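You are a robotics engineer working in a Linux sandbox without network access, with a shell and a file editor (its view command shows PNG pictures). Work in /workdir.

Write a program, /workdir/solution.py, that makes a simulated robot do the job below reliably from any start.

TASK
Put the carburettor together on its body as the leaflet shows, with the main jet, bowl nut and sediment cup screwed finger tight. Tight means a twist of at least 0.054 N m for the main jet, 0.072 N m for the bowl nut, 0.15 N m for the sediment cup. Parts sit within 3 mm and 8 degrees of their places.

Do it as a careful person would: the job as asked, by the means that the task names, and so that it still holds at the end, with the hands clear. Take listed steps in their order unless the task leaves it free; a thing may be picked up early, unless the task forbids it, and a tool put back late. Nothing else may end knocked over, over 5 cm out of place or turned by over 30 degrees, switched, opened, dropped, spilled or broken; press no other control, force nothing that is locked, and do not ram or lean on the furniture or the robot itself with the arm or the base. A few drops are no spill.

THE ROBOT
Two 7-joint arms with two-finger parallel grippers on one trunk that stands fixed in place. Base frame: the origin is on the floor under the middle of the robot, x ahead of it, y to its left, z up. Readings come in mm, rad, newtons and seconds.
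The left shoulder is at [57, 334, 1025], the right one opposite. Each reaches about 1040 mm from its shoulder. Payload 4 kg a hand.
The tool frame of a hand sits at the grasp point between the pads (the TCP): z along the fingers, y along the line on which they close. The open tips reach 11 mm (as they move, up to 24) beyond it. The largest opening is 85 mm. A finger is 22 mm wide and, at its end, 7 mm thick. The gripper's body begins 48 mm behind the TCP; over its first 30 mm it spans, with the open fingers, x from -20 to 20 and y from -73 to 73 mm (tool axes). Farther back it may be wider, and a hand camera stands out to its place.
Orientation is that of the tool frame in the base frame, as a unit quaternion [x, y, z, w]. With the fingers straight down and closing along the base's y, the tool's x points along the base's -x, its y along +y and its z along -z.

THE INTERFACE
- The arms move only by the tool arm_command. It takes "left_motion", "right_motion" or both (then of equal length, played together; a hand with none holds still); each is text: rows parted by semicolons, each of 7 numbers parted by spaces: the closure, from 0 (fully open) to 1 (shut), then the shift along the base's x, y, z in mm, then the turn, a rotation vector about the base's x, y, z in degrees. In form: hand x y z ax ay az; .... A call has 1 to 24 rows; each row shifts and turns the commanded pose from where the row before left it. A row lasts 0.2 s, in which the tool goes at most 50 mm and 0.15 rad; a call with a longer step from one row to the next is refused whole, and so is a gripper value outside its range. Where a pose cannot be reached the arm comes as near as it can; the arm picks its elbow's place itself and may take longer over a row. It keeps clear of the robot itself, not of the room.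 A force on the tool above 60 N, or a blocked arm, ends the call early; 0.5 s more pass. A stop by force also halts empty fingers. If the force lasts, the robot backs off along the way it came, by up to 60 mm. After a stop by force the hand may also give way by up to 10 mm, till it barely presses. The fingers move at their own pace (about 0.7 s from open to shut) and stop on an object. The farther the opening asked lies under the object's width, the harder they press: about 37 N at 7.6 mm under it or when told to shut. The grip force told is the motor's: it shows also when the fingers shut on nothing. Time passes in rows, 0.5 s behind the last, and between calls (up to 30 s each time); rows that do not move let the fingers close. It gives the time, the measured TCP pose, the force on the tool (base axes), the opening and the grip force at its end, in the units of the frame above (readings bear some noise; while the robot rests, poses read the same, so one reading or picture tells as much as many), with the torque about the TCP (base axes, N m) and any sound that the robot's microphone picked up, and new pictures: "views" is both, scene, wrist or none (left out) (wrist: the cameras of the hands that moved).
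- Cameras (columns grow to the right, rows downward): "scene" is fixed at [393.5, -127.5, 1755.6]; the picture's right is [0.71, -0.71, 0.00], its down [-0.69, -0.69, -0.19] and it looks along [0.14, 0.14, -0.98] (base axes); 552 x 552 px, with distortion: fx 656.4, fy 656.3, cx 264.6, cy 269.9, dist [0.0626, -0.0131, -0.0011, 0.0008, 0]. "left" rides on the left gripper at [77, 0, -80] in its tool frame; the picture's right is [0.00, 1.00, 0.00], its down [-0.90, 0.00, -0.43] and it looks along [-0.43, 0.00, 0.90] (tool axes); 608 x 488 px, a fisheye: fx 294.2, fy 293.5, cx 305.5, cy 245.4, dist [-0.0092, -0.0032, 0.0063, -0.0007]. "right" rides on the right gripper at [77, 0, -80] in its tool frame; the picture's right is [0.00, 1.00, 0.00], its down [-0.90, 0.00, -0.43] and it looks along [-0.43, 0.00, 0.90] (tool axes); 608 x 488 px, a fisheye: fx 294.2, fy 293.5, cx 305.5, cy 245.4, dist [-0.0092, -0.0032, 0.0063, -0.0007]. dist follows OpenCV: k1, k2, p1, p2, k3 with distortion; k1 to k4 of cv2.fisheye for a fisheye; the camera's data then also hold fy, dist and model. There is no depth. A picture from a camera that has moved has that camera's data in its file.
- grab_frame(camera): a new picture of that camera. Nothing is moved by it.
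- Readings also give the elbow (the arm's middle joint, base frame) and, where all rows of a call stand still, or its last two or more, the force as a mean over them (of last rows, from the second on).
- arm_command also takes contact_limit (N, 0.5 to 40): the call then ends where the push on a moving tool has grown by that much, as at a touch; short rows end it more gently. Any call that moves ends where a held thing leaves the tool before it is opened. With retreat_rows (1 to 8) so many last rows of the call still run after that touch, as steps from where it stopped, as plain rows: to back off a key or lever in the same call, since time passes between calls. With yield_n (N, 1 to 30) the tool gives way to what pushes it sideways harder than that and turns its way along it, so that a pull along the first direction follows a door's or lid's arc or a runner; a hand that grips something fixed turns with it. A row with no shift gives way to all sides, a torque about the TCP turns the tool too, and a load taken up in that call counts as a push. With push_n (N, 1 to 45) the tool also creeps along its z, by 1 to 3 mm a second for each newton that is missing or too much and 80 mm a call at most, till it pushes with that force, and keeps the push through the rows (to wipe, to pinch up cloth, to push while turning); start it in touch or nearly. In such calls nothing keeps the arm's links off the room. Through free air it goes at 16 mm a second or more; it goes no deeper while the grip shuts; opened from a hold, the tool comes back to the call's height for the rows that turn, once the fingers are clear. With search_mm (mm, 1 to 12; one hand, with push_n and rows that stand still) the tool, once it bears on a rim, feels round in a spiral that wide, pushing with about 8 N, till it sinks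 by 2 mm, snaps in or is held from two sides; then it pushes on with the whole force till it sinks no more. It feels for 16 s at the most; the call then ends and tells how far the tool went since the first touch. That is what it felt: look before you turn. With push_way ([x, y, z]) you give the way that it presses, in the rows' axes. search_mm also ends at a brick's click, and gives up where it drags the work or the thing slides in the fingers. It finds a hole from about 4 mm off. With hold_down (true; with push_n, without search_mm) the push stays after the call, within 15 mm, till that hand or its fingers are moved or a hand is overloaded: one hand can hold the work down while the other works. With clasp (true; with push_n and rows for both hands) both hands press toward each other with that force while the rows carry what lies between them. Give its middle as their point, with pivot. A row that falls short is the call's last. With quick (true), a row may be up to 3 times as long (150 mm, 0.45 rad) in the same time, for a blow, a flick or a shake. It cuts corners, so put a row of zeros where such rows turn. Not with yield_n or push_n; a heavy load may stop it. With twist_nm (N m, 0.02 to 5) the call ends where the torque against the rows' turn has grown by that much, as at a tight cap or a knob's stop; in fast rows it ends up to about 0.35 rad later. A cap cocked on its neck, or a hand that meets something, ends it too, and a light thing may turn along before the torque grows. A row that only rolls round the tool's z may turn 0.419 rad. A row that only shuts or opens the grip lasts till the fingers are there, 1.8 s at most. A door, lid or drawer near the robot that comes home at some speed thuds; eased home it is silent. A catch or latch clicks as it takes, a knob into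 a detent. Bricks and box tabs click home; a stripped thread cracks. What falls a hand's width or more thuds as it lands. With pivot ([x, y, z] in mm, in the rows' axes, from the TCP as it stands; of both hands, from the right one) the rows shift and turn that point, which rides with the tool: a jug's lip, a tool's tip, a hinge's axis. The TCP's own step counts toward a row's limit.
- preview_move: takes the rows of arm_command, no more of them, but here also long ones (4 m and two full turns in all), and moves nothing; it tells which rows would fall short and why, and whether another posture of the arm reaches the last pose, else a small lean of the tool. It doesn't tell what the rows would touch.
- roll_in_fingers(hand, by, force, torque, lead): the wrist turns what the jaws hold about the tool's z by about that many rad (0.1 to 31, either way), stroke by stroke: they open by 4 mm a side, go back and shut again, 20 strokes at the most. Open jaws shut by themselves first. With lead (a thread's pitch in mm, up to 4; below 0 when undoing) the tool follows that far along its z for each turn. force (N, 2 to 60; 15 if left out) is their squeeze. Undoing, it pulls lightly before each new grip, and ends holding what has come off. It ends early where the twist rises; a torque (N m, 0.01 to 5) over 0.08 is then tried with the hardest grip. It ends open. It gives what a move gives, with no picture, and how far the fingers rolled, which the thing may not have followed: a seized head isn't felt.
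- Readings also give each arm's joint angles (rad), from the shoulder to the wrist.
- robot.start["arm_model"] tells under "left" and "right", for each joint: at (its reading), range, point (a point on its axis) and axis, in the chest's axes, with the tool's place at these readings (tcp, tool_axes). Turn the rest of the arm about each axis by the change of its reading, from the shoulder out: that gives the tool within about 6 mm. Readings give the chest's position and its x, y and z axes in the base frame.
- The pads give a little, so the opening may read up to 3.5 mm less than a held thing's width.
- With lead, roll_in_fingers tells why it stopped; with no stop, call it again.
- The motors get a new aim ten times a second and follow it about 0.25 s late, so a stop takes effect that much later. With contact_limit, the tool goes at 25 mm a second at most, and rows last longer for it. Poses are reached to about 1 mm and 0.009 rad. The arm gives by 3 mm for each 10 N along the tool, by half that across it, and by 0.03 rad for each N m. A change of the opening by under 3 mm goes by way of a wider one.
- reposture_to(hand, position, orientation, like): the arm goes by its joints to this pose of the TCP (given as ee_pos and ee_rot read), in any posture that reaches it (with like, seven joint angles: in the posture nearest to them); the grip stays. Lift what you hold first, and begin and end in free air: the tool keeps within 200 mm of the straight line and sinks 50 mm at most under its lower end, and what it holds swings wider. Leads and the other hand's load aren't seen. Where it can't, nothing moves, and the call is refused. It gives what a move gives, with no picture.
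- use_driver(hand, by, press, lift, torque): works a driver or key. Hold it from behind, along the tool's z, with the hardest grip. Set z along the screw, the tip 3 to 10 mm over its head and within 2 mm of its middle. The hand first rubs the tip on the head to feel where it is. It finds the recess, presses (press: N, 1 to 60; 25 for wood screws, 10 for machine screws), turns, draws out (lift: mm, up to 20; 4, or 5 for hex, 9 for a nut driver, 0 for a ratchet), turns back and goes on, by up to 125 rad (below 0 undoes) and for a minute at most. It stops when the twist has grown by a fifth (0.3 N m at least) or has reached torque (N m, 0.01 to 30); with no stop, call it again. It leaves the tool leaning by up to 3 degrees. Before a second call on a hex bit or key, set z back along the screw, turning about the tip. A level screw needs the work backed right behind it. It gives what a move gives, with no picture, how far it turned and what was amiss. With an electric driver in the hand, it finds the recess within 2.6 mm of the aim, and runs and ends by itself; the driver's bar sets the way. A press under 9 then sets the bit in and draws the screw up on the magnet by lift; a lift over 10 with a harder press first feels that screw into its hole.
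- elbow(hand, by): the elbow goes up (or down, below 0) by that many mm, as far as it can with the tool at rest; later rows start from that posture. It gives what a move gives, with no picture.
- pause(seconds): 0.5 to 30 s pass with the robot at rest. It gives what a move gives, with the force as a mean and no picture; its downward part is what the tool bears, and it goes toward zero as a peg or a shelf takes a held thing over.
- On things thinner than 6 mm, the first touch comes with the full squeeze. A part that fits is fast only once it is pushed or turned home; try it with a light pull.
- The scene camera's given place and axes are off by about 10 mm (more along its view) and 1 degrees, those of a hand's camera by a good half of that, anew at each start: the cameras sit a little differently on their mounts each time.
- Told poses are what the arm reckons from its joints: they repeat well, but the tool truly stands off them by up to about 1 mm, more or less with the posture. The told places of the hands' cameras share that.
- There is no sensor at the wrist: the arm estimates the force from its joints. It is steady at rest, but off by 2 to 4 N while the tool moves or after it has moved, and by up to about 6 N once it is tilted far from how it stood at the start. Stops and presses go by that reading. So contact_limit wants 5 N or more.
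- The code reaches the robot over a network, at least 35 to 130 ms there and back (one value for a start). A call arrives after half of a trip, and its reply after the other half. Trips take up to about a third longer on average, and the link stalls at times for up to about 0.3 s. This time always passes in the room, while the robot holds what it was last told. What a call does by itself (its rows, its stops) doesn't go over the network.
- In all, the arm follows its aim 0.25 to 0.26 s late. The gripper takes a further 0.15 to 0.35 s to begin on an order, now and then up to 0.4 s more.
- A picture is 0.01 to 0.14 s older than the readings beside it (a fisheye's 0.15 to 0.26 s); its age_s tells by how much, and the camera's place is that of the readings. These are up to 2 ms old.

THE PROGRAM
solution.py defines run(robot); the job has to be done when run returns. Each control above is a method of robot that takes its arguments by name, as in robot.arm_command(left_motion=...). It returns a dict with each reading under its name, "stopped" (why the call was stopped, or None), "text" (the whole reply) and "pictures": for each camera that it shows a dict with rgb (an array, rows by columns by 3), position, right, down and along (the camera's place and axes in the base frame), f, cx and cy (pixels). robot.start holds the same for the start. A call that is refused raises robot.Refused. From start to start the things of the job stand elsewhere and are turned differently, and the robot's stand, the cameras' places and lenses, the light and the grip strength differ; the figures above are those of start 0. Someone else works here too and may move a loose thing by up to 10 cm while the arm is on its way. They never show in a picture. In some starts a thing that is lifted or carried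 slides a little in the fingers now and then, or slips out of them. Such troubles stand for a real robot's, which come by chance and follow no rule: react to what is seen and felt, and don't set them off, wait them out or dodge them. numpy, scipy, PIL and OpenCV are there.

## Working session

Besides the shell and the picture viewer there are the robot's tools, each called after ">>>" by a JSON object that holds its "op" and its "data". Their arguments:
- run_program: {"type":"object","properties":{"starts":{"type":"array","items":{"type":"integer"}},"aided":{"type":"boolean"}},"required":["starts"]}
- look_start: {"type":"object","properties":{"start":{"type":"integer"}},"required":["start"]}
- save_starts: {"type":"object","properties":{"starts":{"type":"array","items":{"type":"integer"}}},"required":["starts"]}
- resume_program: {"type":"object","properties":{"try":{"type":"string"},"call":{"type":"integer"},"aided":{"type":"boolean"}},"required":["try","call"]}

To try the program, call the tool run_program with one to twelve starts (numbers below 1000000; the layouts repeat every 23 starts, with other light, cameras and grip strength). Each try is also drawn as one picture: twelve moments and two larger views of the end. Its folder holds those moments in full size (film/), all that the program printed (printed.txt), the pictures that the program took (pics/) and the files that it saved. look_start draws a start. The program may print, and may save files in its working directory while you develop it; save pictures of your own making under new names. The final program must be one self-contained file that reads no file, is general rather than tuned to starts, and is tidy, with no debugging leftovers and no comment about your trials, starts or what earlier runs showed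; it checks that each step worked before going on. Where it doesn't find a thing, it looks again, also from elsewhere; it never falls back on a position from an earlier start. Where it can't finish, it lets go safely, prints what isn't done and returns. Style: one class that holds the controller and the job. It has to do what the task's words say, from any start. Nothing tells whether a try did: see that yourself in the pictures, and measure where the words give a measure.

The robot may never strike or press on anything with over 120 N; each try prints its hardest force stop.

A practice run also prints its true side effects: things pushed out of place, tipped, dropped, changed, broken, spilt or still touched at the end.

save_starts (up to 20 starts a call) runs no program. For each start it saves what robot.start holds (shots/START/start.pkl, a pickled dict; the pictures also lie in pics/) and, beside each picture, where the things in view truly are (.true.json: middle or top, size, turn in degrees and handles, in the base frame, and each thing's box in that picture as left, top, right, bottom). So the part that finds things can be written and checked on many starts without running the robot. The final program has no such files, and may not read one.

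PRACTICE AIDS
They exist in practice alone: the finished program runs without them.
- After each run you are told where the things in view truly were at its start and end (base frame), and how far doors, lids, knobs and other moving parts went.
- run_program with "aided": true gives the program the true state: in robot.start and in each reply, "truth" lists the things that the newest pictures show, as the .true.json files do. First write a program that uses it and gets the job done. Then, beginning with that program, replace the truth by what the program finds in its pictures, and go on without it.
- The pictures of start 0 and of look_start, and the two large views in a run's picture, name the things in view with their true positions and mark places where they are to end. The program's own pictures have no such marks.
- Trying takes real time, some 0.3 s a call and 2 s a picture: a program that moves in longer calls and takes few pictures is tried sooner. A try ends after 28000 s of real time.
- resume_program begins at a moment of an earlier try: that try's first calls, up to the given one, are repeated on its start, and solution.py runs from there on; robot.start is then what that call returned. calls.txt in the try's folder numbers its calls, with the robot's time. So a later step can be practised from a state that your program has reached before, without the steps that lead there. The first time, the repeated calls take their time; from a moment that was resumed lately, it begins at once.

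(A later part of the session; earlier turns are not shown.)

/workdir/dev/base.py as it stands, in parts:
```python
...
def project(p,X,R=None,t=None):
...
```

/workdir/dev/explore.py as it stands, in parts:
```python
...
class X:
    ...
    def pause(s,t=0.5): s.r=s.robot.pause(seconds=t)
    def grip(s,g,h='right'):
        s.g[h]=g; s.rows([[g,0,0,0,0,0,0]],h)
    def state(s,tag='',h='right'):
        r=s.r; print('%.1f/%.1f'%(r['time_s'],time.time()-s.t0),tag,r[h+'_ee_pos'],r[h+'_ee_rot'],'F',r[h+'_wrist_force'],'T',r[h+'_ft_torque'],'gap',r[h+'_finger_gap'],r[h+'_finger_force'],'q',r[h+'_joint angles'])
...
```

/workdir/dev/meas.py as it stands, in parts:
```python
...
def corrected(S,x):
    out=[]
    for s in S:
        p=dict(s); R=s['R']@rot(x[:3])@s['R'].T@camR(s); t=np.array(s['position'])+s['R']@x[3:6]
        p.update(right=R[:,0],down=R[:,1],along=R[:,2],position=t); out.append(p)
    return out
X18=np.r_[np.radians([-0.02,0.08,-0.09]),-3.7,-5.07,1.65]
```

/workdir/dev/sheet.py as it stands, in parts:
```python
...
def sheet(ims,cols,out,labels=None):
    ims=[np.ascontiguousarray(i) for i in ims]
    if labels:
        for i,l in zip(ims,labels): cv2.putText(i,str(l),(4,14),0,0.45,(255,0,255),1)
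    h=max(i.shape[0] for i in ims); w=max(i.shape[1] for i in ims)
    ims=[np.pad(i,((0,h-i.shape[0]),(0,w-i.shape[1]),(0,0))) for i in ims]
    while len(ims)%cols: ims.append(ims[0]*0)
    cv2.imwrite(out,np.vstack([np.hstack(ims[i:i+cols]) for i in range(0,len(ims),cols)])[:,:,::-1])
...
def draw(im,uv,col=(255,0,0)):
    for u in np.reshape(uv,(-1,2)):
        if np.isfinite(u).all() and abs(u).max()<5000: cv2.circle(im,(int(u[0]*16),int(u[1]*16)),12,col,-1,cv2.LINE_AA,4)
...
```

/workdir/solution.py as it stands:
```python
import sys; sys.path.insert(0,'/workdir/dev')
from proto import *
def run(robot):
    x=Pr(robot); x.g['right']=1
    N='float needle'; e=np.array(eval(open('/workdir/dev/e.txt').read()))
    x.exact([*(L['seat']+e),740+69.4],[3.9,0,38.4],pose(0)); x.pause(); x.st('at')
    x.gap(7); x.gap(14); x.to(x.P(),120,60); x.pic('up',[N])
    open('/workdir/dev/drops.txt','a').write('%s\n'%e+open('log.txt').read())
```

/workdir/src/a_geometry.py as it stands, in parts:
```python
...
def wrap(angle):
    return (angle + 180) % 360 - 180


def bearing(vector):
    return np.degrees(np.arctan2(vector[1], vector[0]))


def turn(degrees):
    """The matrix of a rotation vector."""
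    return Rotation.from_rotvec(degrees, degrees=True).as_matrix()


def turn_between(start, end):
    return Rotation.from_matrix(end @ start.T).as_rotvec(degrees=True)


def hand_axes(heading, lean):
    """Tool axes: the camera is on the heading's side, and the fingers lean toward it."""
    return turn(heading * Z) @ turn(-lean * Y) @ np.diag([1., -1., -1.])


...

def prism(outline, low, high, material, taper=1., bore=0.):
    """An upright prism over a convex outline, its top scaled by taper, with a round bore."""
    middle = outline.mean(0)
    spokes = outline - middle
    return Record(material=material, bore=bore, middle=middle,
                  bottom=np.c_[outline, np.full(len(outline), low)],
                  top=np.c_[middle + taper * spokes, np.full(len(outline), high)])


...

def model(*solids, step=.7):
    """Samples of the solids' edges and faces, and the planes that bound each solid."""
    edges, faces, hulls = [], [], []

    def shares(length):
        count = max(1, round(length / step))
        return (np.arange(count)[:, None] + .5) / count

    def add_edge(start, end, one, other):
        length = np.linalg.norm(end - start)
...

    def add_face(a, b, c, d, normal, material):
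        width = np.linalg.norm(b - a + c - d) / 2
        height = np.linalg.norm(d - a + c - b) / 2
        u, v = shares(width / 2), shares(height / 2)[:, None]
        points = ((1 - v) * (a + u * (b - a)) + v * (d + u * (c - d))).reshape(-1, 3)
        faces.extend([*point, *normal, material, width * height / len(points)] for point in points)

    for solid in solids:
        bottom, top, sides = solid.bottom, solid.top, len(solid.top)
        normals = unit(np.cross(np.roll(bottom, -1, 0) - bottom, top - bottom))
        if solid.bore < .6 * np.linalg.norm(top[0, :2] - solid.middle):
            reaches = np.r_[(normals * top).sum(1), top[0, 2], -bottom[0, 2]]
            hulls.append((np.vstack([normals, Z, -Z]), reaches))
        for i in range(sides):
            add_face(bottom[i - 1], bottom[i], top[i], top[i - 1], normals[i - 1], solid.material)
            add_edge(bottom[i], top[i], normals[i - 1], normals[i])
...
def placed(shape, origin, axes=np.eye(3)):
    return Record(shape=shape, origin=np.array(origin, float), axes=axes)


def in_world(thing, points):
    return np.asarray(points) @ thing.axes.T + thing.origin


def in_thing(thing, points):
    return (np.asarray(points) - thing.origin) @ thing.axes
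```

View /workdir/v/a.png

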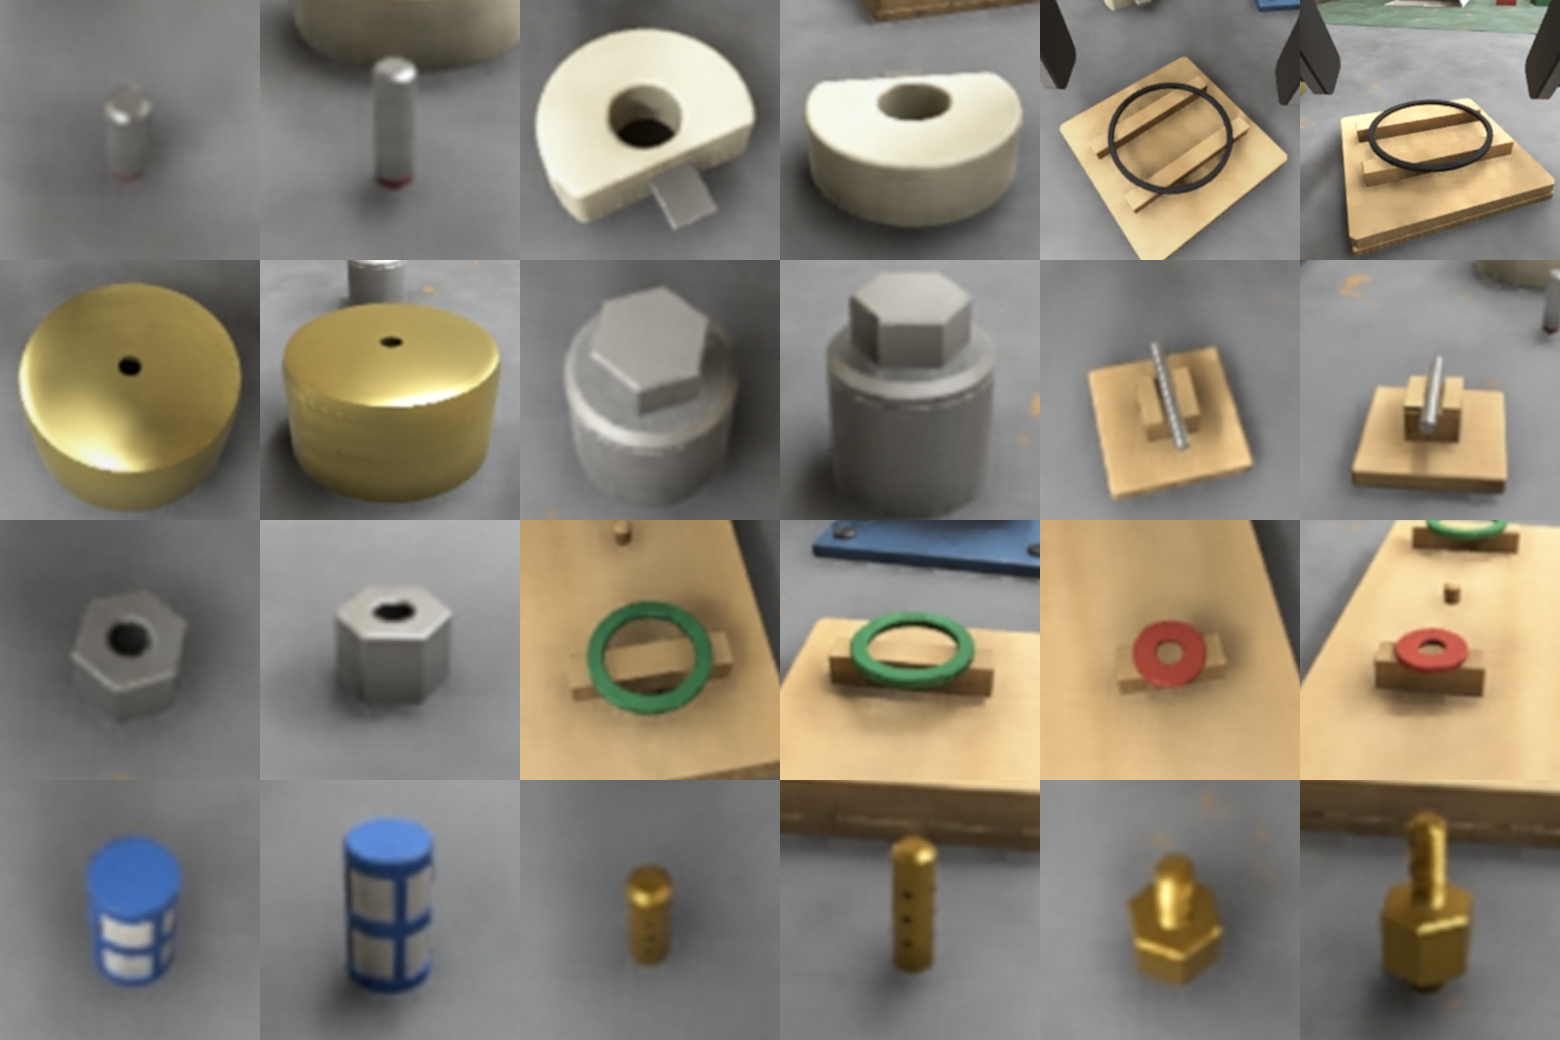

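```bash
cd /workdir/src; python - <<'E'
s=open('a_geometry.py').read()
a=s.index('def prism('); b=s.index('def model(')
s=s[:a]+'''def solid(foot, head, low, high, material, bore=0.):
    """The solid between two level convex outlines, with an upright round bore."""
    return Record(material=material, bore=bore, middle=head.mean(0),
                  bottom=np.c_[foot, np.full(len(foot), low)],
                  top=np.c_[head, np.full(len(head), high)])


def circle(radius, at=(0, 0), sides=36):
    angles = (np.arange(sides) + .5) * 2 * np.pi / sides
    return radius * np.c_[np.cos(angles), np.sin(angles)] + at


def oblong(left, right, front, back):
    return np.array([[left, front], [right, front], [right, back], [left, back]], float)


def disc(radius, low, high, material, at=(0, 0), bore=0., top_radius=None):
    return solid(circle(radius, at), circle(top_radius or radius, at), low, high, material, bore)


def hexagon(across, low, high, material, bore=0.):
    outline = circle(across / np.sqrt(3), sides=6)
    return solid(outline, outline, low, high, material, bore)


def block(left, right, front, back, low, high, material):
    outline = oblong(left, right, front, back)
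    return solid(outline, outline, low, high, material)


'''+s[b:]
s=s.replace('for solid in solids:','for piece in solids:').replace('solid.','piece.').replace('each piece.','each solid.')
open('a_geometry.py','w').write(s)
E
cat > b_models.py <<'E'


(BRASS, STEEL, CAST, CREAM, BLACK, RED, GREEN, BLUE, MESH, PAINT, WOOD, PAPER,
 ANY) = range(13)

SEAT, BOSS = (0, -15.5), (68, 0)
BODY = model(
    block(-59, 94, -44.4, 47.1, 0, 6, PAINT),
    *[disc(4.8, 6, 6.6, ANY, (x, y)) for x in (-50, 85) for y in (-35, 38)],
    block(-35, 35, 33.3, 38.5, 6, 53, PAINT),
    block(-30, 30, -33, 33, 14, 46, ANY),
    block(30, 55, -7, 7, 42, 55, CAST),
    disc(32, 56, 60, CAST),
    disc(26.3, 60, 65.5, CAST, bore=24),
    disc(7, 60, 79, CAST),
    disc(5.8, 79, 80, CAST, bore=3.25),
    disc(5.2, 60, 65, BRASS, SEAT, bore=3),
    block(-8.8, -5.5, -23.3, -16, 60, 83, CAST),
    block(5.5, 8.8, -23.3, -16, 60, 83, CAST),
    disc(15, 40, 60, CAST, BOSS),
    disc(9, 60, 68, CAST, BOSS, bore=6.35),
    block(65, 71, -40, -15, 45, 51, ANY),
    step=1.5)
LEAFLET = model(solid(oblong(-210, 210, 0, 193), oblong(-210, 210, 134, 136), 0, 265, PAPER), step=5)


def fingertip(gap):
    """How far the fingertips reach beyond the TCP at this opening."""
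    return np.sqrt(57.15 ** 2 - (gap / 2 - 5.4) ** 2) - 32.95


def hand_boxes(gap):
    """The low and high corners of boxes that enclose the +y half of the hand, in tool axes."""
    inner, tip = gap / 2, fingertip(gap)
    boxes = np.array([[-11, inner, tip - 38, 11, inner + 7.5, tip],
                      [-11, inner, tip - 45, 11, inner + 14, tip - 9],
                      [-20, min(inner, 15), -80, 20, inner + 33, tip - 36],
                      [-42, 0, -140, 42, 62, -55],
                      [0, 0, -125, 105, 30, -65],
                      [-50, 0, -360, 50, 50, -140]])
    return boxes[:, :3], boxes[:, 3:]
E
cd /workdir; cat > dev/t2.py <<'E'
from sheet import *
from meas import corrected,X18
exec(open('src/a_geometry.py').read()+open('src/b_models.py').read())
S=corrected(pickle.load(open('runs/004_start18/shots.pkl','rb')),X18)
ims=[]
for s in (S[0],S[4],S[8]):
    print(s['tag'],s['gap'])
    im=cv2.resize((255*(s['rgb']/255)**0.5).astype(np.uint8),None,fx=2,fy=2)
    lo,hi=hand_boxes(s['gap'])
    for k,c in zip(range(4),[(255,0,0),(0,255,0),(0,0,255),(255,255,0)]):
        m=model(block(lo[k,0],hi[k,0],lo[k,1],hi[k,1],lo[k,2],hi[k,2],0),step=1)
        draw(im,2*project(s,m.edges[:,:3]@s['R'].T+s['P'])+.5,c)
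    ims.append(im[450:,560:1180])
sheet(ims,3,'v/a.png'); print(len(BODY.edges),len(BODY.faces),len(LEAFLET.faces))
E
python dev/t2.py
```

```text
grip 0.00 85.0
grip 0.80 17.2
grip 0.90 8.2
5140 9700 3858
```

View /workdir/v/a.png

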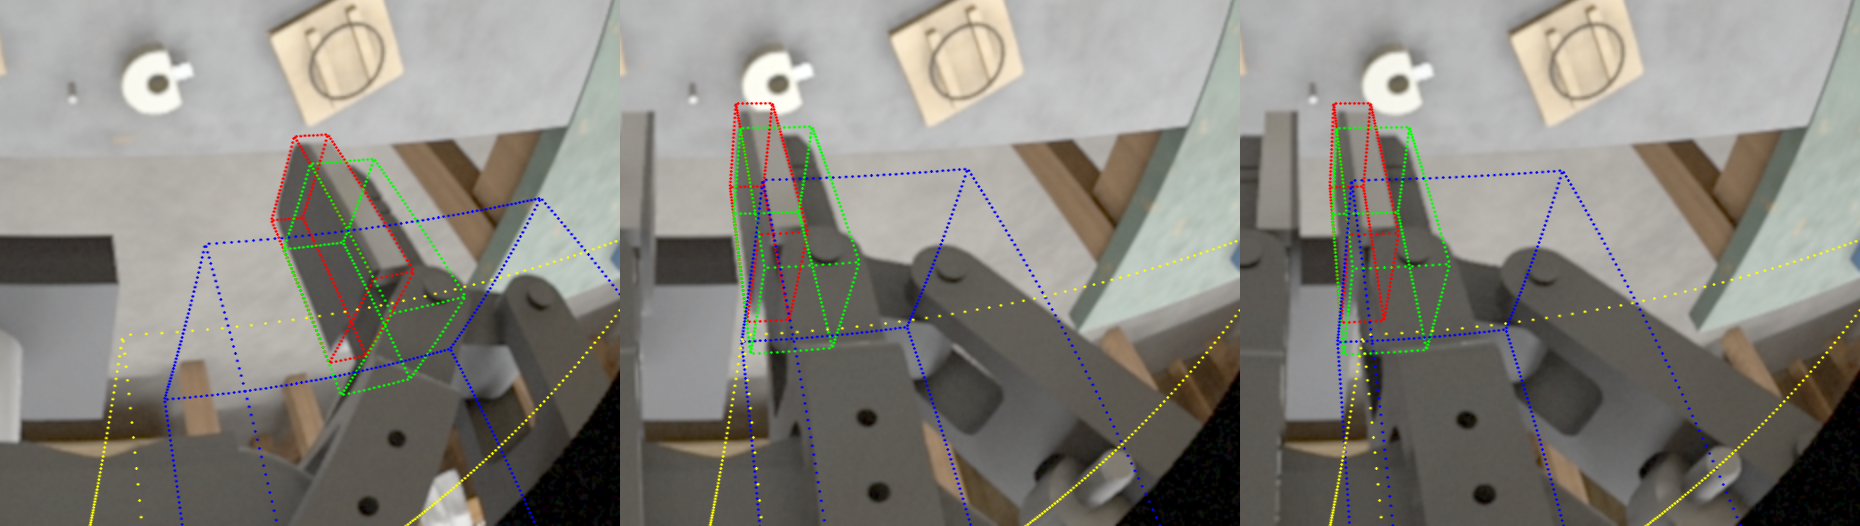

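```bash
cd /workdir/src; python - <<'E'
s=open('b_models.py').read()
a=s.index('    boxes = np.array([[-11'); b=s.index('    return boxes')
s=s[:a]+'''    boxes = np.array([[-11, inner, tip - 38, 11, inner + 7.5, tip],
                      [-9, inner, tip - 45, 9, inner + 14, tip - 9],
                      [-15, inner, -60, 15, inner + 33, tip - 41],
                      [-20, 0, -80, 20, 73, -42],
                      [-42, 0, -140, 42, 50, -78],
                      [0, 0, -125, 105, 30, -65],
                      [-50, 0, -360, 50, 50, -140]])
'''+s[b:]
open('b_models.py','w').write(s)
E
cat > e_motion.py <<'E'

    # ---- the arm ----

    def note(self, reply):
        self.state.update(reply)
        self.tcp = np.array(self.state['right_ee_pos'])
        self.axes = Rotation.from_quat(self.state['right_ee_rot']).as_matrix()
        self.gap = self.state['right_finger_gap']
        return self.state['stopped']

    def send(self, steps, **options):
        """Plays rows of shifts and turns; returns why they were stopped, or None."""
        rows = [' '.join(f'{value:.4f}' for value in (self.closure, *step)) for step in steps]
        for first in range(0, len(rows), 24):
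            motion = ';'.join(rows[first:first + 24])
            if self.note(self.robot.arm_command(right_motion=motion, **options)):
                break
        return self.state['stopped']

    def open_to(self, gap):
        self.closure = float(np.clip(1 - gap / 85, 0, 1))
        self.send([np.zeros(6)])

    def move(self, tcp, axes=None, pace=20, **options):
        """A straight move, at most pace mm a row."""
        step = np.r_[tcp - self.tcp, np.zeros(3) if axes is None else turn_between(self.axes, axes)]
        count = int(max(np.linalg.norm(step[:3]) / pace, np.linalg.norm(step[3:]) / 8)) + 1
        return self.send([step / count] * count, **options)

    def polar(self, tcp, axes):
        """A pose as the wrist's radius and azimuth about the shoulder, height, roll and lean."""
        wrist = tcp - self.hand_length * axes[:, 2] - self.shoulder
        heading = bearing(np.cross(Z, axes[:, 1]))
        forward = turn(heading * Z) @ X
        lean = np.degrees(np.arctan2(forward @ axes[:, 2], -axes[2, 2]))
        return np.array([np.hypot(*wrist[:2]), bearing(wrist), tcp[2],
                         wrap(heading - bearing(wrist)), lean])

    def cartesian(self, radius, azimuth, height, roll, lean):
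        """The inverse of polar, with the radius kept to what the arm can do."""
        axes = hand_axes(azimuth + roll, lean)
        rise = height - self.hand_length * axes[2, 2] - self.shoulder[2]
        radius = np.clip(radius, LEAST_RADIUS, np.sqrt(self.arm_length ** 2 - rise ** 2))
        wrist = self.shoulder + turn(azimuth * Z) @ [radius, 0, rise]
        return wrist + self.hand_length * axes[:, 2], axes

    def reachable(self, tcp, axes):
        place = self.polar(tcp, axes)
        return abs(place[3]) <= MOST_ROLL and np.linalg.norm(self.cartesian(*place)[0] - tcp) < .1

    def obstacles(self, without=()):
        """Points on the surfaces of all known things."""
        clouds = [in_world(thing, thing.shape.faces[::len(thing.shape.faces) // 3000 + 1, :3])
                  for name, thing in self.things.items() if name not in without]
        return np.vstack([np.zeros((1, 3))] + clouds)

    def room(self, tcp, axes, gap, points, load=None):
        """The least distance from the hand and its load to the points."""
        local = (points - tcp) @ axes
        local[:, 1] = abs(local[:, 1])
        low, high = hand_boxes(gap)
        if load is not None:
            low, high = np.vstack([low, load.min(0)]), np.vstack([high, abs(load).max(0)])
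        local = local[((local > low.min(0) - 30) & (local < high.max(0) + 30)).all(1), None]
        outside = np.maximum(np.maximum(low - local, local - high), 0)
        return np.sqrt((outside ** 2).sum(-1).min(initial=900))

    def travel(self, tcp, axes):
        """Goes to a pose in free air, round or over whatever is in the way."""
        start, end = self.polar(self.tcp, self.axes), self.polar(tcp, axes)
        wrist = np.degrees(self.state['right_joint angles'][6])
        start[3] = wrist + wrap(start[3] - wrist)
        points = self.obstacles(without=[self.held])
        load = None if self.held is None else in_world(self.grip, self.grip.shape.faces[:, :3])
        span = np.linalg.norm(tcp - self.tcp) / 20 + abs(end - start)[3:].max() / 8
        routes = []
        for inward, upward in DETOURS:
            shares = np.linspace(0, 1, int(span + (inward + upward) / 10) + 4)
            bulge = np.minimum(1, 5 * np.minimum(shares, 1 - shares))
            ahead = np.clip(1.2 * shares - .1, 0, 1) if upward else shares
            route = [self.cartesian(*(start + a * (end - start) + b * np.array([-inward, 0, upward, 0, 0])))
                     for a, b in zip(ahead, bulge)]
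            rooms = np.array([self.room(*pose, self.gap, points, load) for pose in route])
            wanted = np.minimum(22, np.minimum(rooms[0] + 100 * shares, rooms[-1] + 100 * (1 - shares)))
            routes.append(((rooms - wanted).min(), route))
            if routes[-1][0] > -3:
                break
        poses = [(self.tcp, self.axes)] + max(routes, key=lambda option: option[0])[1][1:]
        steps = np.array([np.r_[b[0] - a[0], turn_between(a[1], b[1])] for a, b in zip(poses, poses[1:])])
        return self.send(paced(steps, 45 if self.held is None else 30))

    def park_left_hand(self):
        start = np.array(self.state['left_ee_pos'])
        shoulder = self.shoulder * [1, -1, 1]
        swing = wrap(bearing(PARKED) - bearing(start - shoulder))
        step = np.r_[shoulder + PARKED - start, 0, 0, swing] / 20
        row = ' '.join(f'{value:.3f}' for value in (0, *step))
        self.note(self.robot.arm_command(left_motion=';'.join([row] * 20)))
E
cat >> a_geometry.py <<'E'


def paced(steps, pace):
    """The same way in rows of at most pace mm and 8 degrees that set off and end gently."""
    effort = np.maximum(np.linalg.norm(steps[:, :3], axis=1) / pace,
                        np.linalg.norm(steps[:, 3:], axis=1) / 8) + 1e-6
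    rows = np.r_[.4, np.ones(int(effort.sum()) + 1), .4]
    marks = np.r_[0, np.cumsum(rows)] * effort.sum() / rows.sum()
    sums = np.vstack([np.zeros(6), np.cumsum(steps, 0)])
    way = [np.interp(marks, np.r_[0, np.cumsum(effort)], column) for column in sums.T]
    return np.diff(np.transpose(way), axis=0)
E
cat > d_head.py <<'E'


LEAST_RADIUS, MOST_ROLL = 262, 160
PARKED = np.array([200, 70, 175])
DETOURS = (0, 0), (0, 40), (0, 80), (70, 40), (70, 100), (140, 100), (70, 200), (140, 300)


class Assembly:
    """The robot's controller and the job."""

    def __init__(self, robot):
        self.robot = robot
        self.state = {}
        self.note(robot.start)
        arm = robot.start['arm_model']['right']
        joints = np.array(arm['point'])
        self.shoulder = np.r_[joints[0, :2], joints[1, 2]] + robot.start['chest position']
        self.arm_length = np.linalg.norm(joints[[3, 5]] - joints[[1, 3]], axis=1).sum() - 5
        self.hand_length = np.linalg.norm(arm['tcp'] - joints[5])
        self.closure = 0.
        self.things = {}
        self.held = self.grip = None
E
cat > h_collect.py <<'E'

import sys, pickle, json, time
YAW45=(0,1,2,3,5,10,12,13,14,17,22)
class Collect(Assembly):
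    def log(s,tag):
        r=s.state; print('%.0f'%r['time_s'],tag,s.tcp,s.polar(s.tcp,s.axes).round(),'elb',r['right_elbow'],'q',r['right_joint angles'],r['stopped'] or '','SHORT' if 'reach' in r['text'] else '')
    def shot(s,tag):
        s.note(s.robot.pause(seconds=0.5)); g=s.robot.grab_frame(camera='right'); p=g['pictures']['right']
        p.update(tag=tag,P=s.tcp,R=s.axes,gap=s.gap,truth=g.get('truth')); s.shots.append(p); s.log(tag)
        for t in g.get('truth',[]): s.T[t['name']]=t
    def look(s,target,roll,lean,back,tag):
        R=hand_axes(bearing(target-s.shoulder)+roll,lean)
        pl=s.polar(target-back*R[:,2],R); pl[3]=np.clip(pl[3],-160,160)
        P,R=s.cartesian(*pl); 
        while s.room(P,R,s.gap,s.obstacles())<12: P=P+10*Z
        if s.travel(P,R) or 'reach' in s.state['text']: s.log('TROUBLE')
        s.shot(tag); e=np.linalg.norm(s.tcp-P)
        if e>3: print('MISS',e)
    def run(s):
        sys.stdout=open('log.txt','w',buffering=1); s.shots=[]
        k=min(range(23),key=lambda k:np.linalg.norm(np.array(pickle.load(open(f'/workdir/shots/{k}/start.pkl','rb'))['right_ee_pos'])-s.tcp))
        s.T={}
        for c in ['scene','left','right']:
            for t in json.load(open(f'/workdir/shots/{k}/pics/000_{c}.true.json'))['things']: s.T[t['name']]=t
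        B=json.load(open('/workdir/dev/bodies.json')); B['0']=[692,-45]; B['8']=[406,-571]; B['19']=[456,-172]
        Rb=turn((-45 if k in YAW45 else -90)*Z); c=np.r_[B[str(k)][:2],740]; body=placed(BODY,c-Rb@[17.5,1.3,0],Rb)
        print('layout',k); s.park_left_hand(); print(s.state['left_ee_pos'],s.state['left_elbow'],s.state['text'][:0])
        s.note(s.robot.elbow(hand='right',by=200)); s.log('elbow')
        pl=s.polar(s.tcp,s.axes); s.travel(*s.cartesian(330,pl[1],1100,0,15)); s.shot('overview')
        s.things['body']=body
        L=s.T.get('carburettor leaflet'); 
        if L: R=turn(L['yaw']*Z); s.things['leaflet']=placed(LEAFLET,np.r_[L['centre'][:2],740]-R@[0,96,0],R)
        else: s.things['leaflet']=placed(LEAFLET,c+Rb@[0,65,0],Rb)
        mid=in_world(body,[17,0,55])
        for roll,lean in (0,25),(-75,0),(-150,-15),(0,-15),(75,0),(150,-15),(0,50): s.look(mid,roll,lean,90,'body')
        for x in (330,200,70,-70,-200,-330): s.look(in_world(body,[17+x,-70,0]),0,15,150,'survey')
        names=[n for n in s.T if n in('emulsion tube','float needle','float','hinge pin','bowl seal','float bowl','fibre washer','fuel strainer','cup seal','main jet','bowl nut','sediment cup')]
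        for n in sorted(names,key=lambda n:in_thing(body,s.T[n]['centre'])[0]):
            t=np.array(s.T[n]['centre']); d=np.hypot(*(t-s.shoulder)[:2])
            lean=np.degrees(np.arcsin((np.clip(d,275,700)-d)/-310))
            s.look(t,0,min(lean,0)+max(lean-12,0)-12*(275<d<640),75,n)
            s.look(t,70 if 275<d<700 else 0,lean+25*(d>=700 or d<=275),65,n)
        pickle.dump(s.shots,open('shots.pkl','wb')); s.move(s.tcp+100*Z)
def run(robot): Collect(robot).run()
E
cat a_geometry.py b_models.py d_head.py e_motion.py h_collect.py > ../solution.py; cd ..; python -c "import solution"
```

```text
(no output)
```

>>> {"op": "run_program", "data": {"starts": [1,8], "aided": true}}

```text
start 1: the program ran to its end; ended at 166 s after 117 calls; force stops 0; side effects: none; picture: runs/027_start1/film.png
truly, at the start (base frame, mm): emulsion tube middle [601.0, -49.0, 750.0], turned 122.0 degrees; float needle middle [568.0, -97.0, 750.0], turned 54.0 degrees; float middle [678.0, 240.0, 748.0], turned -143.0 degrees; hinge pin middle [667.0, -152.0, 755.0], turned -68.0 degrees; bowl seal middle [728.0, -239.0, 759.0], turned -36.0 degrees; float bowl middle [929.0, -261.0, 755.0], turned 102.0 degrees; fibre washer middle [545.0, 90.0, 761.0], turned -41.0 degrees; fuel strainer middle [663.0, 7.0, 751.0], turned 42.0 degrees; cup seal middle [605.0, 38.0, 761.0], turned -41.0 degrees; main jet middle [447.0, -14.0, 754.0], turned 110.0 degrees; bowl nut middle [502.0, -79.0, 745.0], turned 21.0 degrees; sediment cup middle [851.0, -319.0, 756.0], turned -124.0 degrees; jet board middle [543.0, 58.0, 750.0], turned -41.0 degrees; notched rest middle [666.0, -152.0, 747.0], turned -68.0 degrees; seal board middle [728.0, -239.0, 749.0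], turned -36.0 degrees
truly, at the end (base frame, mm): emulsion tube middle [601.0, -49.0, 750.0], turned 122.0 degrees; float needle middle [568.0, -97.0, 750.0], turned 54.0 degrees; float middle [678.0, 240.0, 748.0], turned -143.0 degrees; hinge pin middle [667.0, -152.0, 755.0], turned -68.0 degrees; bowl seal middle [728.0, -239.0, 759.0], turned -36.0 degrees; float bowl middle [929.0, -261.0, 755.0], turned 102.0 degrees; fibre washer middle [545.0, 90.0, 761.0], turned -41.0 degrees; fuel strainer middle [663.0, 7.0, 751.0], turned 42.0 degrees; cup seal middle [605.0, 38.0, 761.0], turned -41.0 degrees; main jet middle [447.0, -14.0, 754.0], turned 110.0 degrees; bowl nut middle [502.0, -79.0, 745.0], turned 21.0 degrees; sediment cup middle [851.0, -319.0, 756.0], turned -124.0 degrees; seal board middle [728.0, -239.0, 749.0], turned -36.0 degrees; carburettor leaflet middle [914.0, -7.0, 873.0], turned -47.0 degrees; notched rest middle [666.0, -152.0, 747.0], turned -68.0 degrees; door middle [188.0, 754.0, 999.0], turned to 0.0 degrees (shut 0.0, open 100.0)
truly, parts that move: door turns from 0 (shut) to 100 (open) degrees: 0 at the start, 0 to 0 on the way, 0 at the end

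start 8: the program ran to its end; ended at 164 s after 117 calls; force stops 0; side effects: none; picture: runs/027_start8/film.png
truly, at the start (base frame, mm): emulsion tube middle [408.0, -367.0, 750.0], turned 164.0 degrees; float needle middle [283.0, -715.0, 750.0], turned -64.0 degrees; float middle [435.0, -437.0, 748.0], turned -93.0 degrees; hinge pin middle [293.0, -577.0, 755.0], turned -70.0 degrees; bowl seal middle [344.0, -812.0, 759.0], turned -98.0 degrees; float bowl middle [511.0, -880.0, 755.0], turned -126.0 degrees; fibre washer middle [356.0, -355.0, 761.0], turned -90.0 degrees; fuel strainer middle [474.0, -512.0, 751.0], turned -28.0 degrees; cup seal middle [356.0, -435.0, 761.0], turned -90.0 degrees; main jet middle [362.0, -531.0, 760.0], turned 67.0 degrees; bowl nut middle [230.0, -463.0, 745.0], turned 161.0 degrees; sediment cup middle [248.0, -629.0, 756.0], turned -10.0 degrees; door lever middle [616.0, 112.0, 1021.0], turned to -0.0 degrees (shut 0.0, open 40.0); carburettor leaflet middle [594.0, -570.0, 873.0], turned -90.0 degrees; jet board middle [330.0, -375.0, 750.0], turned -90.0 degrees; notched rest middle [292.0, -578.0, 747.0], turned -70.0 degrees
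truly, at the end (base frame, mm): emulsion tube middle [408.0, -367.0, 750.0], turned 164.0 degrees; float needle middle [283.0, -715.0, 750.0], turned -64.0 degrees; float middle [435.0, -437.0, 748.0], turned -93.0 degrees; hinge pin middle [293.0, -577.0, 755.0], turned -70.0 degrees; bowl seal middle [344.0, -812.0, 759.0], turned -98.0 degrees; float bowl middle [511.0, -880.0, 755.0], turned -126.0 degrees; fibre washer middle [356.0, -355.0, 761.0], turned -90.0 degrees; fuel strainer middle [474.0, -512.0, 751.0], turned -28.0 degrees; cup seal middle [356.0, -435.0, 761.0], turned -90.0 degrees; main jet middle [362.0, -531.0, 760.0], turned 67.0 degrees; bowl nut middle [230.0, -463.0, 745.0], turned 161.0 degrees; sediment cup middle [248.0, -629.0, 756.0], turned -10.0 degrees; seal board middle [344.0, -812.0, 749.0], turned -98.0 degrees; carburettor leaflet middle [594.0, -570.0, 873.0], turned -90.0 degrees; notched rest middle [292.0, -578.0, 747.0], turned -70.0 degrees; door middle [616.0, 400.0, 999.0], turned to 0.0 degrees (shut 0.0, open 100.0)
truly, parts that move: door lever turns from 0 (shut) to 40 (open) degrees: -0 at the start, -0 to -0 on the way, -0 at the end; door turns from 0 (shut) to 100 (open) degrees: 0 at the start, 0 to 0 on the way, 0 at the end
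```

```bash
cd /workdir; cut -c1-170 runs/027_start1/log.txt | head -22; cut -c1-170 runs/027_start8/log.txt
```

```text
layout 1
[259.4, 399.1, 1199.3] [-19.0, 270.0, 1433.9] 
7 elbow [ 516.8 -291.4 1011.6] [ 458.    5. 1012.  175.   -0.] elb [227.1, -381.9, 1407.0] q [-0.264, 0.436, -0.522, 1.475, 0.222, 1.286, 2.861]  SHORT
13 overview [ 468.8 -296.4 1100.5] [ 331.    4. 1100.    0.   15.] elb [80.1, -336.0, 1445.0] q [-0.04, 0.051, -0.122, 1.667, 0.002, 1.166, 0.003]  
17 body [690.6 -94.6 877. ] [542.  20. 877.   0.  25.] elb [336.0, -258.0, 1333.9] q [0.276, 0.747, -0.138, 1.431, 0.183, 0.536, -0.136]  
22 body [725.8 -82.1 884.3] [711.  20. 884. -75.   0.] elb [434.2, -190.0, 1157.9] q [0.372, 1.246, 0.164, 0.211, -0.154, 1.691, -1.29]  
26 body [711.5 -99.6 881.5] [ 623.   16.  882. -145.  -15.] elb [367.1, -208.9, 1286.0] q [0.393, 0.899, 0.283, 1.038, -0.44, 1.047, -2.309]  
32 body [ 653.3 -107.8  881.7] [712.  20. 882.  -0. -15.] elb [437.0, -200.0, 1157.7] q [0.346, 1.25, -0.075, 0.248, 0.065, 1.902, -0.01]  
36 body [724.8 -82.6 885.2] [708.  20. 885.  75.   0.] elb [435.2, -205.0, 1169.1] q [0.333, 1.223, -0.168, 0.272, 0.155, 1.646, 1.288]  
40 body [704.3 -77.1 882.4] [627.  25. 882. 145. -15.] elb [380.9, -234.0, 1278.8] q [0.309, 0.927, -0.316, 0.998, 0.469, 1.073, 2.302]  
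46 body [ 661.1 -105.9  852. ] [406.  21. 852.  -0.  50.] elb [368.0, -350.8, 1311.0] q [-0.045, 0.831, -0.599, 1.988, -0.571, -0.579, 0.815]  
51 survey [ 852.4 -361.9  884.2] [713.  -2. 884.  -0.  15.] elb [461.0, -323.0, 1152.1] q [0.035, 1.253, 0.693, 0.265, -0.682, 1.419, 0.093]  
54 survey [ 779.2 -275.3  885.8] [643.   4. 886.  -0.  15.] elb [399.1, -220.0, 1249.1] q [0.333, 1.0, 0.698, 0.927, -0.663, 1.133, 0.316]  
58 survey [ 688.6 -189.5  883.6] [564.  12. 884.   1.  15.] elb [325.0, -170.2, 1310.0] q [0.564, 0.819, 0.672, 1.333, -0.642, 0.925, 0.445]  
60 survey [591.5 -96.9 884.9] [500.  24. 885.  -0.  15.] elb [250.0, -140.1, 1349.2] q [0.808, 0.684, 0.651, 1.59, -0.6, 0.789, 0.471]  
64 survey [503.8 -13.  886. ] [464.  36. 886.   0.  15.] elb [194.8, -132.2, 1370.9] q [1.002, 0.599, 0.586, 1.717, -0.539, 0.703, 0.461]  
66 survey [418.   73.7 884.3] [460.  48. 884.   0.  15.] elb [150.0, -113.9, 1374.0] q [1.201, 0.583, 0.541, 1.737, -0.499, 0.681, 0.433]  
70 float [624.7 190.2 970.3] [687.  43. 970.   0.  15.] elb [328.1, -59.2, 1204.0] q [0.808, 1.122, 0.555, 0.265, -0.531, 1.527, 0.08]  
MISS 36.39382303919644
74 float [640.4 205.4 938.4] [546.  43. 938.  -0.  52.] elb [281.9, -130.9, 1321.9] q [0.749, 0.785, 0.009, 1.447, -0.845, 0.005, 0.838]  
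78 fibre washer [545.   89.9 835.8] [642.  41. 836.   0.  -0.] elb [275.1, -39.1, 1239.9] q [0.953, 1.025, 0.614, 0.983, -0.539, 1.274, 0.288]  
82 fibre washer [544.9  90.7 826.3] [642.  41. 826.  70.  -0.] elb [296.0, -65.0, 1250.0] q [0.859, 1.0, 0.356, 0.983, -0.312, 1.206, 1.389]  
layout 8
[258.8, 400.0, 1199.8] [-45.0, 382.8, 1429.2] 
7 elbow [ 435.  -453.  1116.7] [ 394.  -18. 1117. -162.   -0.] elb [145.1, -331.1, 1437.0] q [0.061, 0.195, 0.485, 1.429, -0.091, 1.538, -2.723]  SHORT
13 overview [ 449.9 -457.4 1099.3] [ 329.  -18. 1099.   -0.   15.] elb [77.0, -336.9, 1445.0] q [-0.087, 0.038, 0.244, 1.686, -0.016, 1.154, 0.017]  
17 body [ 381.9 -554.9  876.5] [263. -35. 876.  -0.  25.] elb [151.9, -388.0, 1431.0] q [-0.511, 0.258, 0.119, 2.372, -0.361, 0.086, 0.363]  
21 body [ 404.9 -569.8  885.6] [420. -35. 886. -75.   0.] elb [284.1, -345.9, 1381.0] q [-0.038, 0.552, 0.836, 1.864, -0.499, 0.946, -0.819]  
25 body [ 381.3 -569.3  882.1] [ 333.  -44.  882. -141.  -15.] elb [262.1, -334.1, 1394.0] q [0.023, 0.487, 1.082, 2.155, -0.953, 0.805, -1.553]  
31 body [ 423.7 -583.7  882. ] [522. -35. 882.   0. -15.] elb [313.9, -425.0, 1346.1] q [-0.337, 0.695, 0.466, 1.504, -0.272, 1.274, 0.253]  
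36 body [ 404.9 -570.4  884.8] [420. -35. 885.  75.  -0.] elb [219.1, -425.9, 1401.9] q [-0.513, 0.456, 0.134, 1.843, -0.075, 0.848, 1.375]  
40 body [ 394.7 -549.   882. ] [336. -26. 882. 142. -15.] elb [175.0, -403.0, 1423.1] q [-0.531, 0.332, -0.089, 2.119, 0.391, 0.525, 2.14]  
47 body [ 469.3 -616.   853.6] [263. -35. 854.  -0.  50.] elb [130.0, -680.9, 1246.0] q [-1.349, 1.031, -1.131, 2.44, -0.642, -1.145, 1.025]  
51 survey [ 318.2 -865.4  884.8] [515. -64. 885.   0.  15.] elb [9.1, -667.0, 1271.9] q [-1.696, 0.958, -1.143, 1.494, -2.066, -1.07, 2.393]  
54 survey [ 313.8 -737.5  884.9] [398. -58. 885.  -0.  15.] elb [-4.1, -616.0, 1325.9] q [-1.759, 0.785, -1.206, 1.902, -2.046, -0.913, 2.183]  
56 survey [ 309.1 -611.2  885.1] [297. -49. 885.   1.  15.] elb [-1.8, -573.0, 1363.0] q [-1.78, 0.653, -1.346, 2.206, -2.051, -0.808, 2.059]  
59 survey [ 350.3 -510.5  884.7] [263. -32. 885.  -0.  15.] elb [53.0, -564.0, 1374.0] q [-1.557, 0.606, -1.407, 2.3, -2.047, -0.775, 2.002]  
62 survey [ 398.4 -380.3  884.5] [261.  -8. 884.   0.  15.] elb [148.0, -555.0, 1370.1] q [-1.152, 0.627, -1.429, 2.306, -2.019, -0.794, 1.983]  
66 survey [ 385.8 -223.8  885.2] [263.  18. 885.  -1.  15.] elb [241.0, -493.1, 1368.1] q [-0.688, 0.634, -1.436, 2.3, -2.023, -0.808, 1.974]  
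69 fibre washer [ 371.  -356.1  834.3] [375.  -5. 834.   0. -12.] elb [268.1, -580.8, 1290.9] q [-0.848, 0.899, -1.236, 2.026, -2.302, -1.157, 2.232]  
73 fibre washer [ 357.  -355.3  826.8] [299.  -5. 827.  70.  -0.] elb [257.9, -635.0, 1238.1] q [-0.963, 1.056, -1.532, 2.264, -1.963, -1.227, 3.061]  
77 emulsion tube [ 422.6 -368.2  823.4] [428.  -6. 823.   0. -12.] elb [296.0, -588.1, 1257.8] q [-0.803, 0.997, -1.216, 1.862, -2.251, -1.248, 2.269]  
81 emulsion tube [ 408.2 -367.6  814.5] [350.  -6. 814.  70.   0.] elb [293.0, -660.0, 1144.0] q [-0.927, 1.3, -1.641, 2.119, -1.838, -1.487, 3.06]  
86 cup seal [ 370.5 -439.9  834.6] [396. -19. 835.   0. -12.] elb [214.0, -676.0, 1209.1] q [-1.122, 1.134, -1.47, 1.962, -2.14, -1.422, 2.073]  
90 cup seal [ 355.9 -435.2  825.7] [314. -20. 826.  70.   0.] elb [197.0, -706.9, 1151.9] q [-1.192, 1.278, -1.703, 2.22, -1.883, -1.492, 2.983]  
94 float [ 449.8 -440.8  871.7] [471. -16. 872.   0. -12.] elb [263.9, -646.9, 1212.0] q [-0.97, 1.126, -1.464, 1.667, -2.176, -1.564, 2.241]  
98 float [ 434.9 -437.2  813.1] [391. -16. 813.  70.   0.] elb [284.0, -685.1, 1000.9] q [-0.974, 1.642, -1.953, 1.991, -1.669, -1.948, 3.063]  
103 bowl nut [ 242.  -471.7  818.5] [289. -38. 818.  -0. -11.] elb [66.1, -726.0, 1165.9] q [-1.525, 1.243, -1.653, 2.309, -2.059, -1.438, 1.733]  
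106 bowl nut [ 325.3 -537.7  808.5] [264. -38. 808.  -0.  14.] elb [65.9, -726.0, 1166.7] q [-1.524, 1.241, -1.625, 2.398, -1.593, -1.361, 1.569]  
110 fuel strainer [ 487.8 -517.8  943.5] [530. -24. 944.   0. -12.] elb [251.1, -652.0, 1218.0] q [-1.005, 1.11, -1.538, 1.339, -2.173, -1.789, 2.365]  
113 TROUBLE [ 477.1 -524.4  936. ] [466. -24. 936.  57.  -2.] elb [263.0, -689.9, 1106.0] q [-1.021, 1.391, -2.023, 1.588, -1.778, -2.049, 3.061]  SHORT
114 fuel strainer [ 477.  -524.4  936.4] [466. -24. 936.  56.  -2.] elb [263.9, -689.1, 1106.8] q [-1.019, 1.389, -2.019, 1.587, -1.778, -2.049, 3.06]  
MISS 101.20731198880826
118 main jet [ 375.5 -539.6  833.1] [443. -34. 833.   0. -12.] elb [150.9, -722.0, 1150.1] q [-1.314, 1.285, -1.573, 1.803, -2.033, -1.609, 2.08]  
122 main jet [ 361.9 -530.8  845.8] [363. -34. 846.  70.  -0.] elb [131.0, -736.9, 1102.9] q [-1.365, 1.398, -1.831, 2.049, -1.847, -1.719, 3.047]  
127 hinge pin [ 303.5 -588.8  828.6] [419. -47. 829.   0. -12.] elb [49.1, -732.0, 1148.9] q [-1.569, 1.288, -1.587, 1.888, -2.032, -1.587, 2.023]  
131 hinge pin [ 292.9 -576.3  819.2] [339. -46. 819.  70.  -0.] elb [29.0, -743.9, 1096.1] q [-1.613, 1.415, -1.777, 2.152, -1.812, -1.656, 2.983]  
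135 sediment cup [ 256.4 -642.9  830.1] [434. -58. 830.  -0. -12.] elb [-21.0, -725.9, 1142.8] q [-1.744, 1.3, -1.59, 1.838, -2.021, -1.618, 2.046]  
139 sediment cup [ 248.  -628.6  821.5] [354. -58. 822.  70.  -0.] elb [-44.9, -731.9, 1092.1] q [-1.796, 1.424, -1.78, 2.101, -1.805, -1.677, 3.016]  
144 float needle [ 290.9 -728.9  823.5] [523. -60. 824.   0. -12.] elb [11.1, -738.0, 1117.8] q [-1.662, 1.361, -1.566, 1.513, -1.939, -1.703, 2.238]  
147 TROUBLE [ 279.6 -724.2  816.2] [456. -60. 816.  60.  -2.] elb [9.2, -745.8, 983.9] q [-1.658, 1.682, -2.007, 1.766, -1.545, -2.047, 3.06]  SHORT
148 float needle [ 279.6 -724.4  816.4] [457. -60. 816.  60.  -2.] elb [9.2, -745.8, 983.9] q [-1.658, 1.681, -2.005, 1.766, -1.545, -2.047, 3.058]  
MISS 10.093562304756386
152 bowl seal [ 351.3 -824.8  831.5] [638. -59. 832.   0. -12.] elb [104.1, -740.8, 1104.9] q [-1.436, 1.395, -1.539, 0.972, -1.85, -1.819, 2.55]  
154 TROUBLE [ 335.8 -831.9  827.5] [598. -59. 828.  37.  -6.] elb [76.0, -750.0, 1048.2] q [-1.499, 1.529, -1.836, 1.187, -1.522, -1.929, 3.061]  SHORT
156 bowl seal [ 335.8 -831.9  827.8] [597. -59. 828.  37.  -6.] elb [77.0, -750.0, 1049.1] q [-1.499, 1.529, -1.834, 1.185, -1.522, -1.929, 3.06]  
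MISS 21.856120424265526
159 float bowl [ 510.6 -879.9  830.4] [711. -50. 830.   0.  -0.] elb [264.0, -693.1, 1088.0] q [-1.03, 1.436, -1.628, 0.384, -1.562, -1.719, 2.902]  
162 float bowl [ 492.5 -857.6  812.5] [540. -51. 812.   0.  27.] elb [87.9, -749.0, 1059.1] q [-1.475, 1.503, -1.632, 1.471, -1.26, -1.335, 2.225]  
```

```bash
cd /workdir; cat > dev/t2.py <<'E'
from sheet import *
S=pickle.load(open('runs/027_start1/shots.pkl','rb'))
sheet([S[i]['rgb'] for i in (0,3,7,8,10,13)],3,'v/a.png')
E
python dev/t2.py && echo ok
```

```text
ok
```

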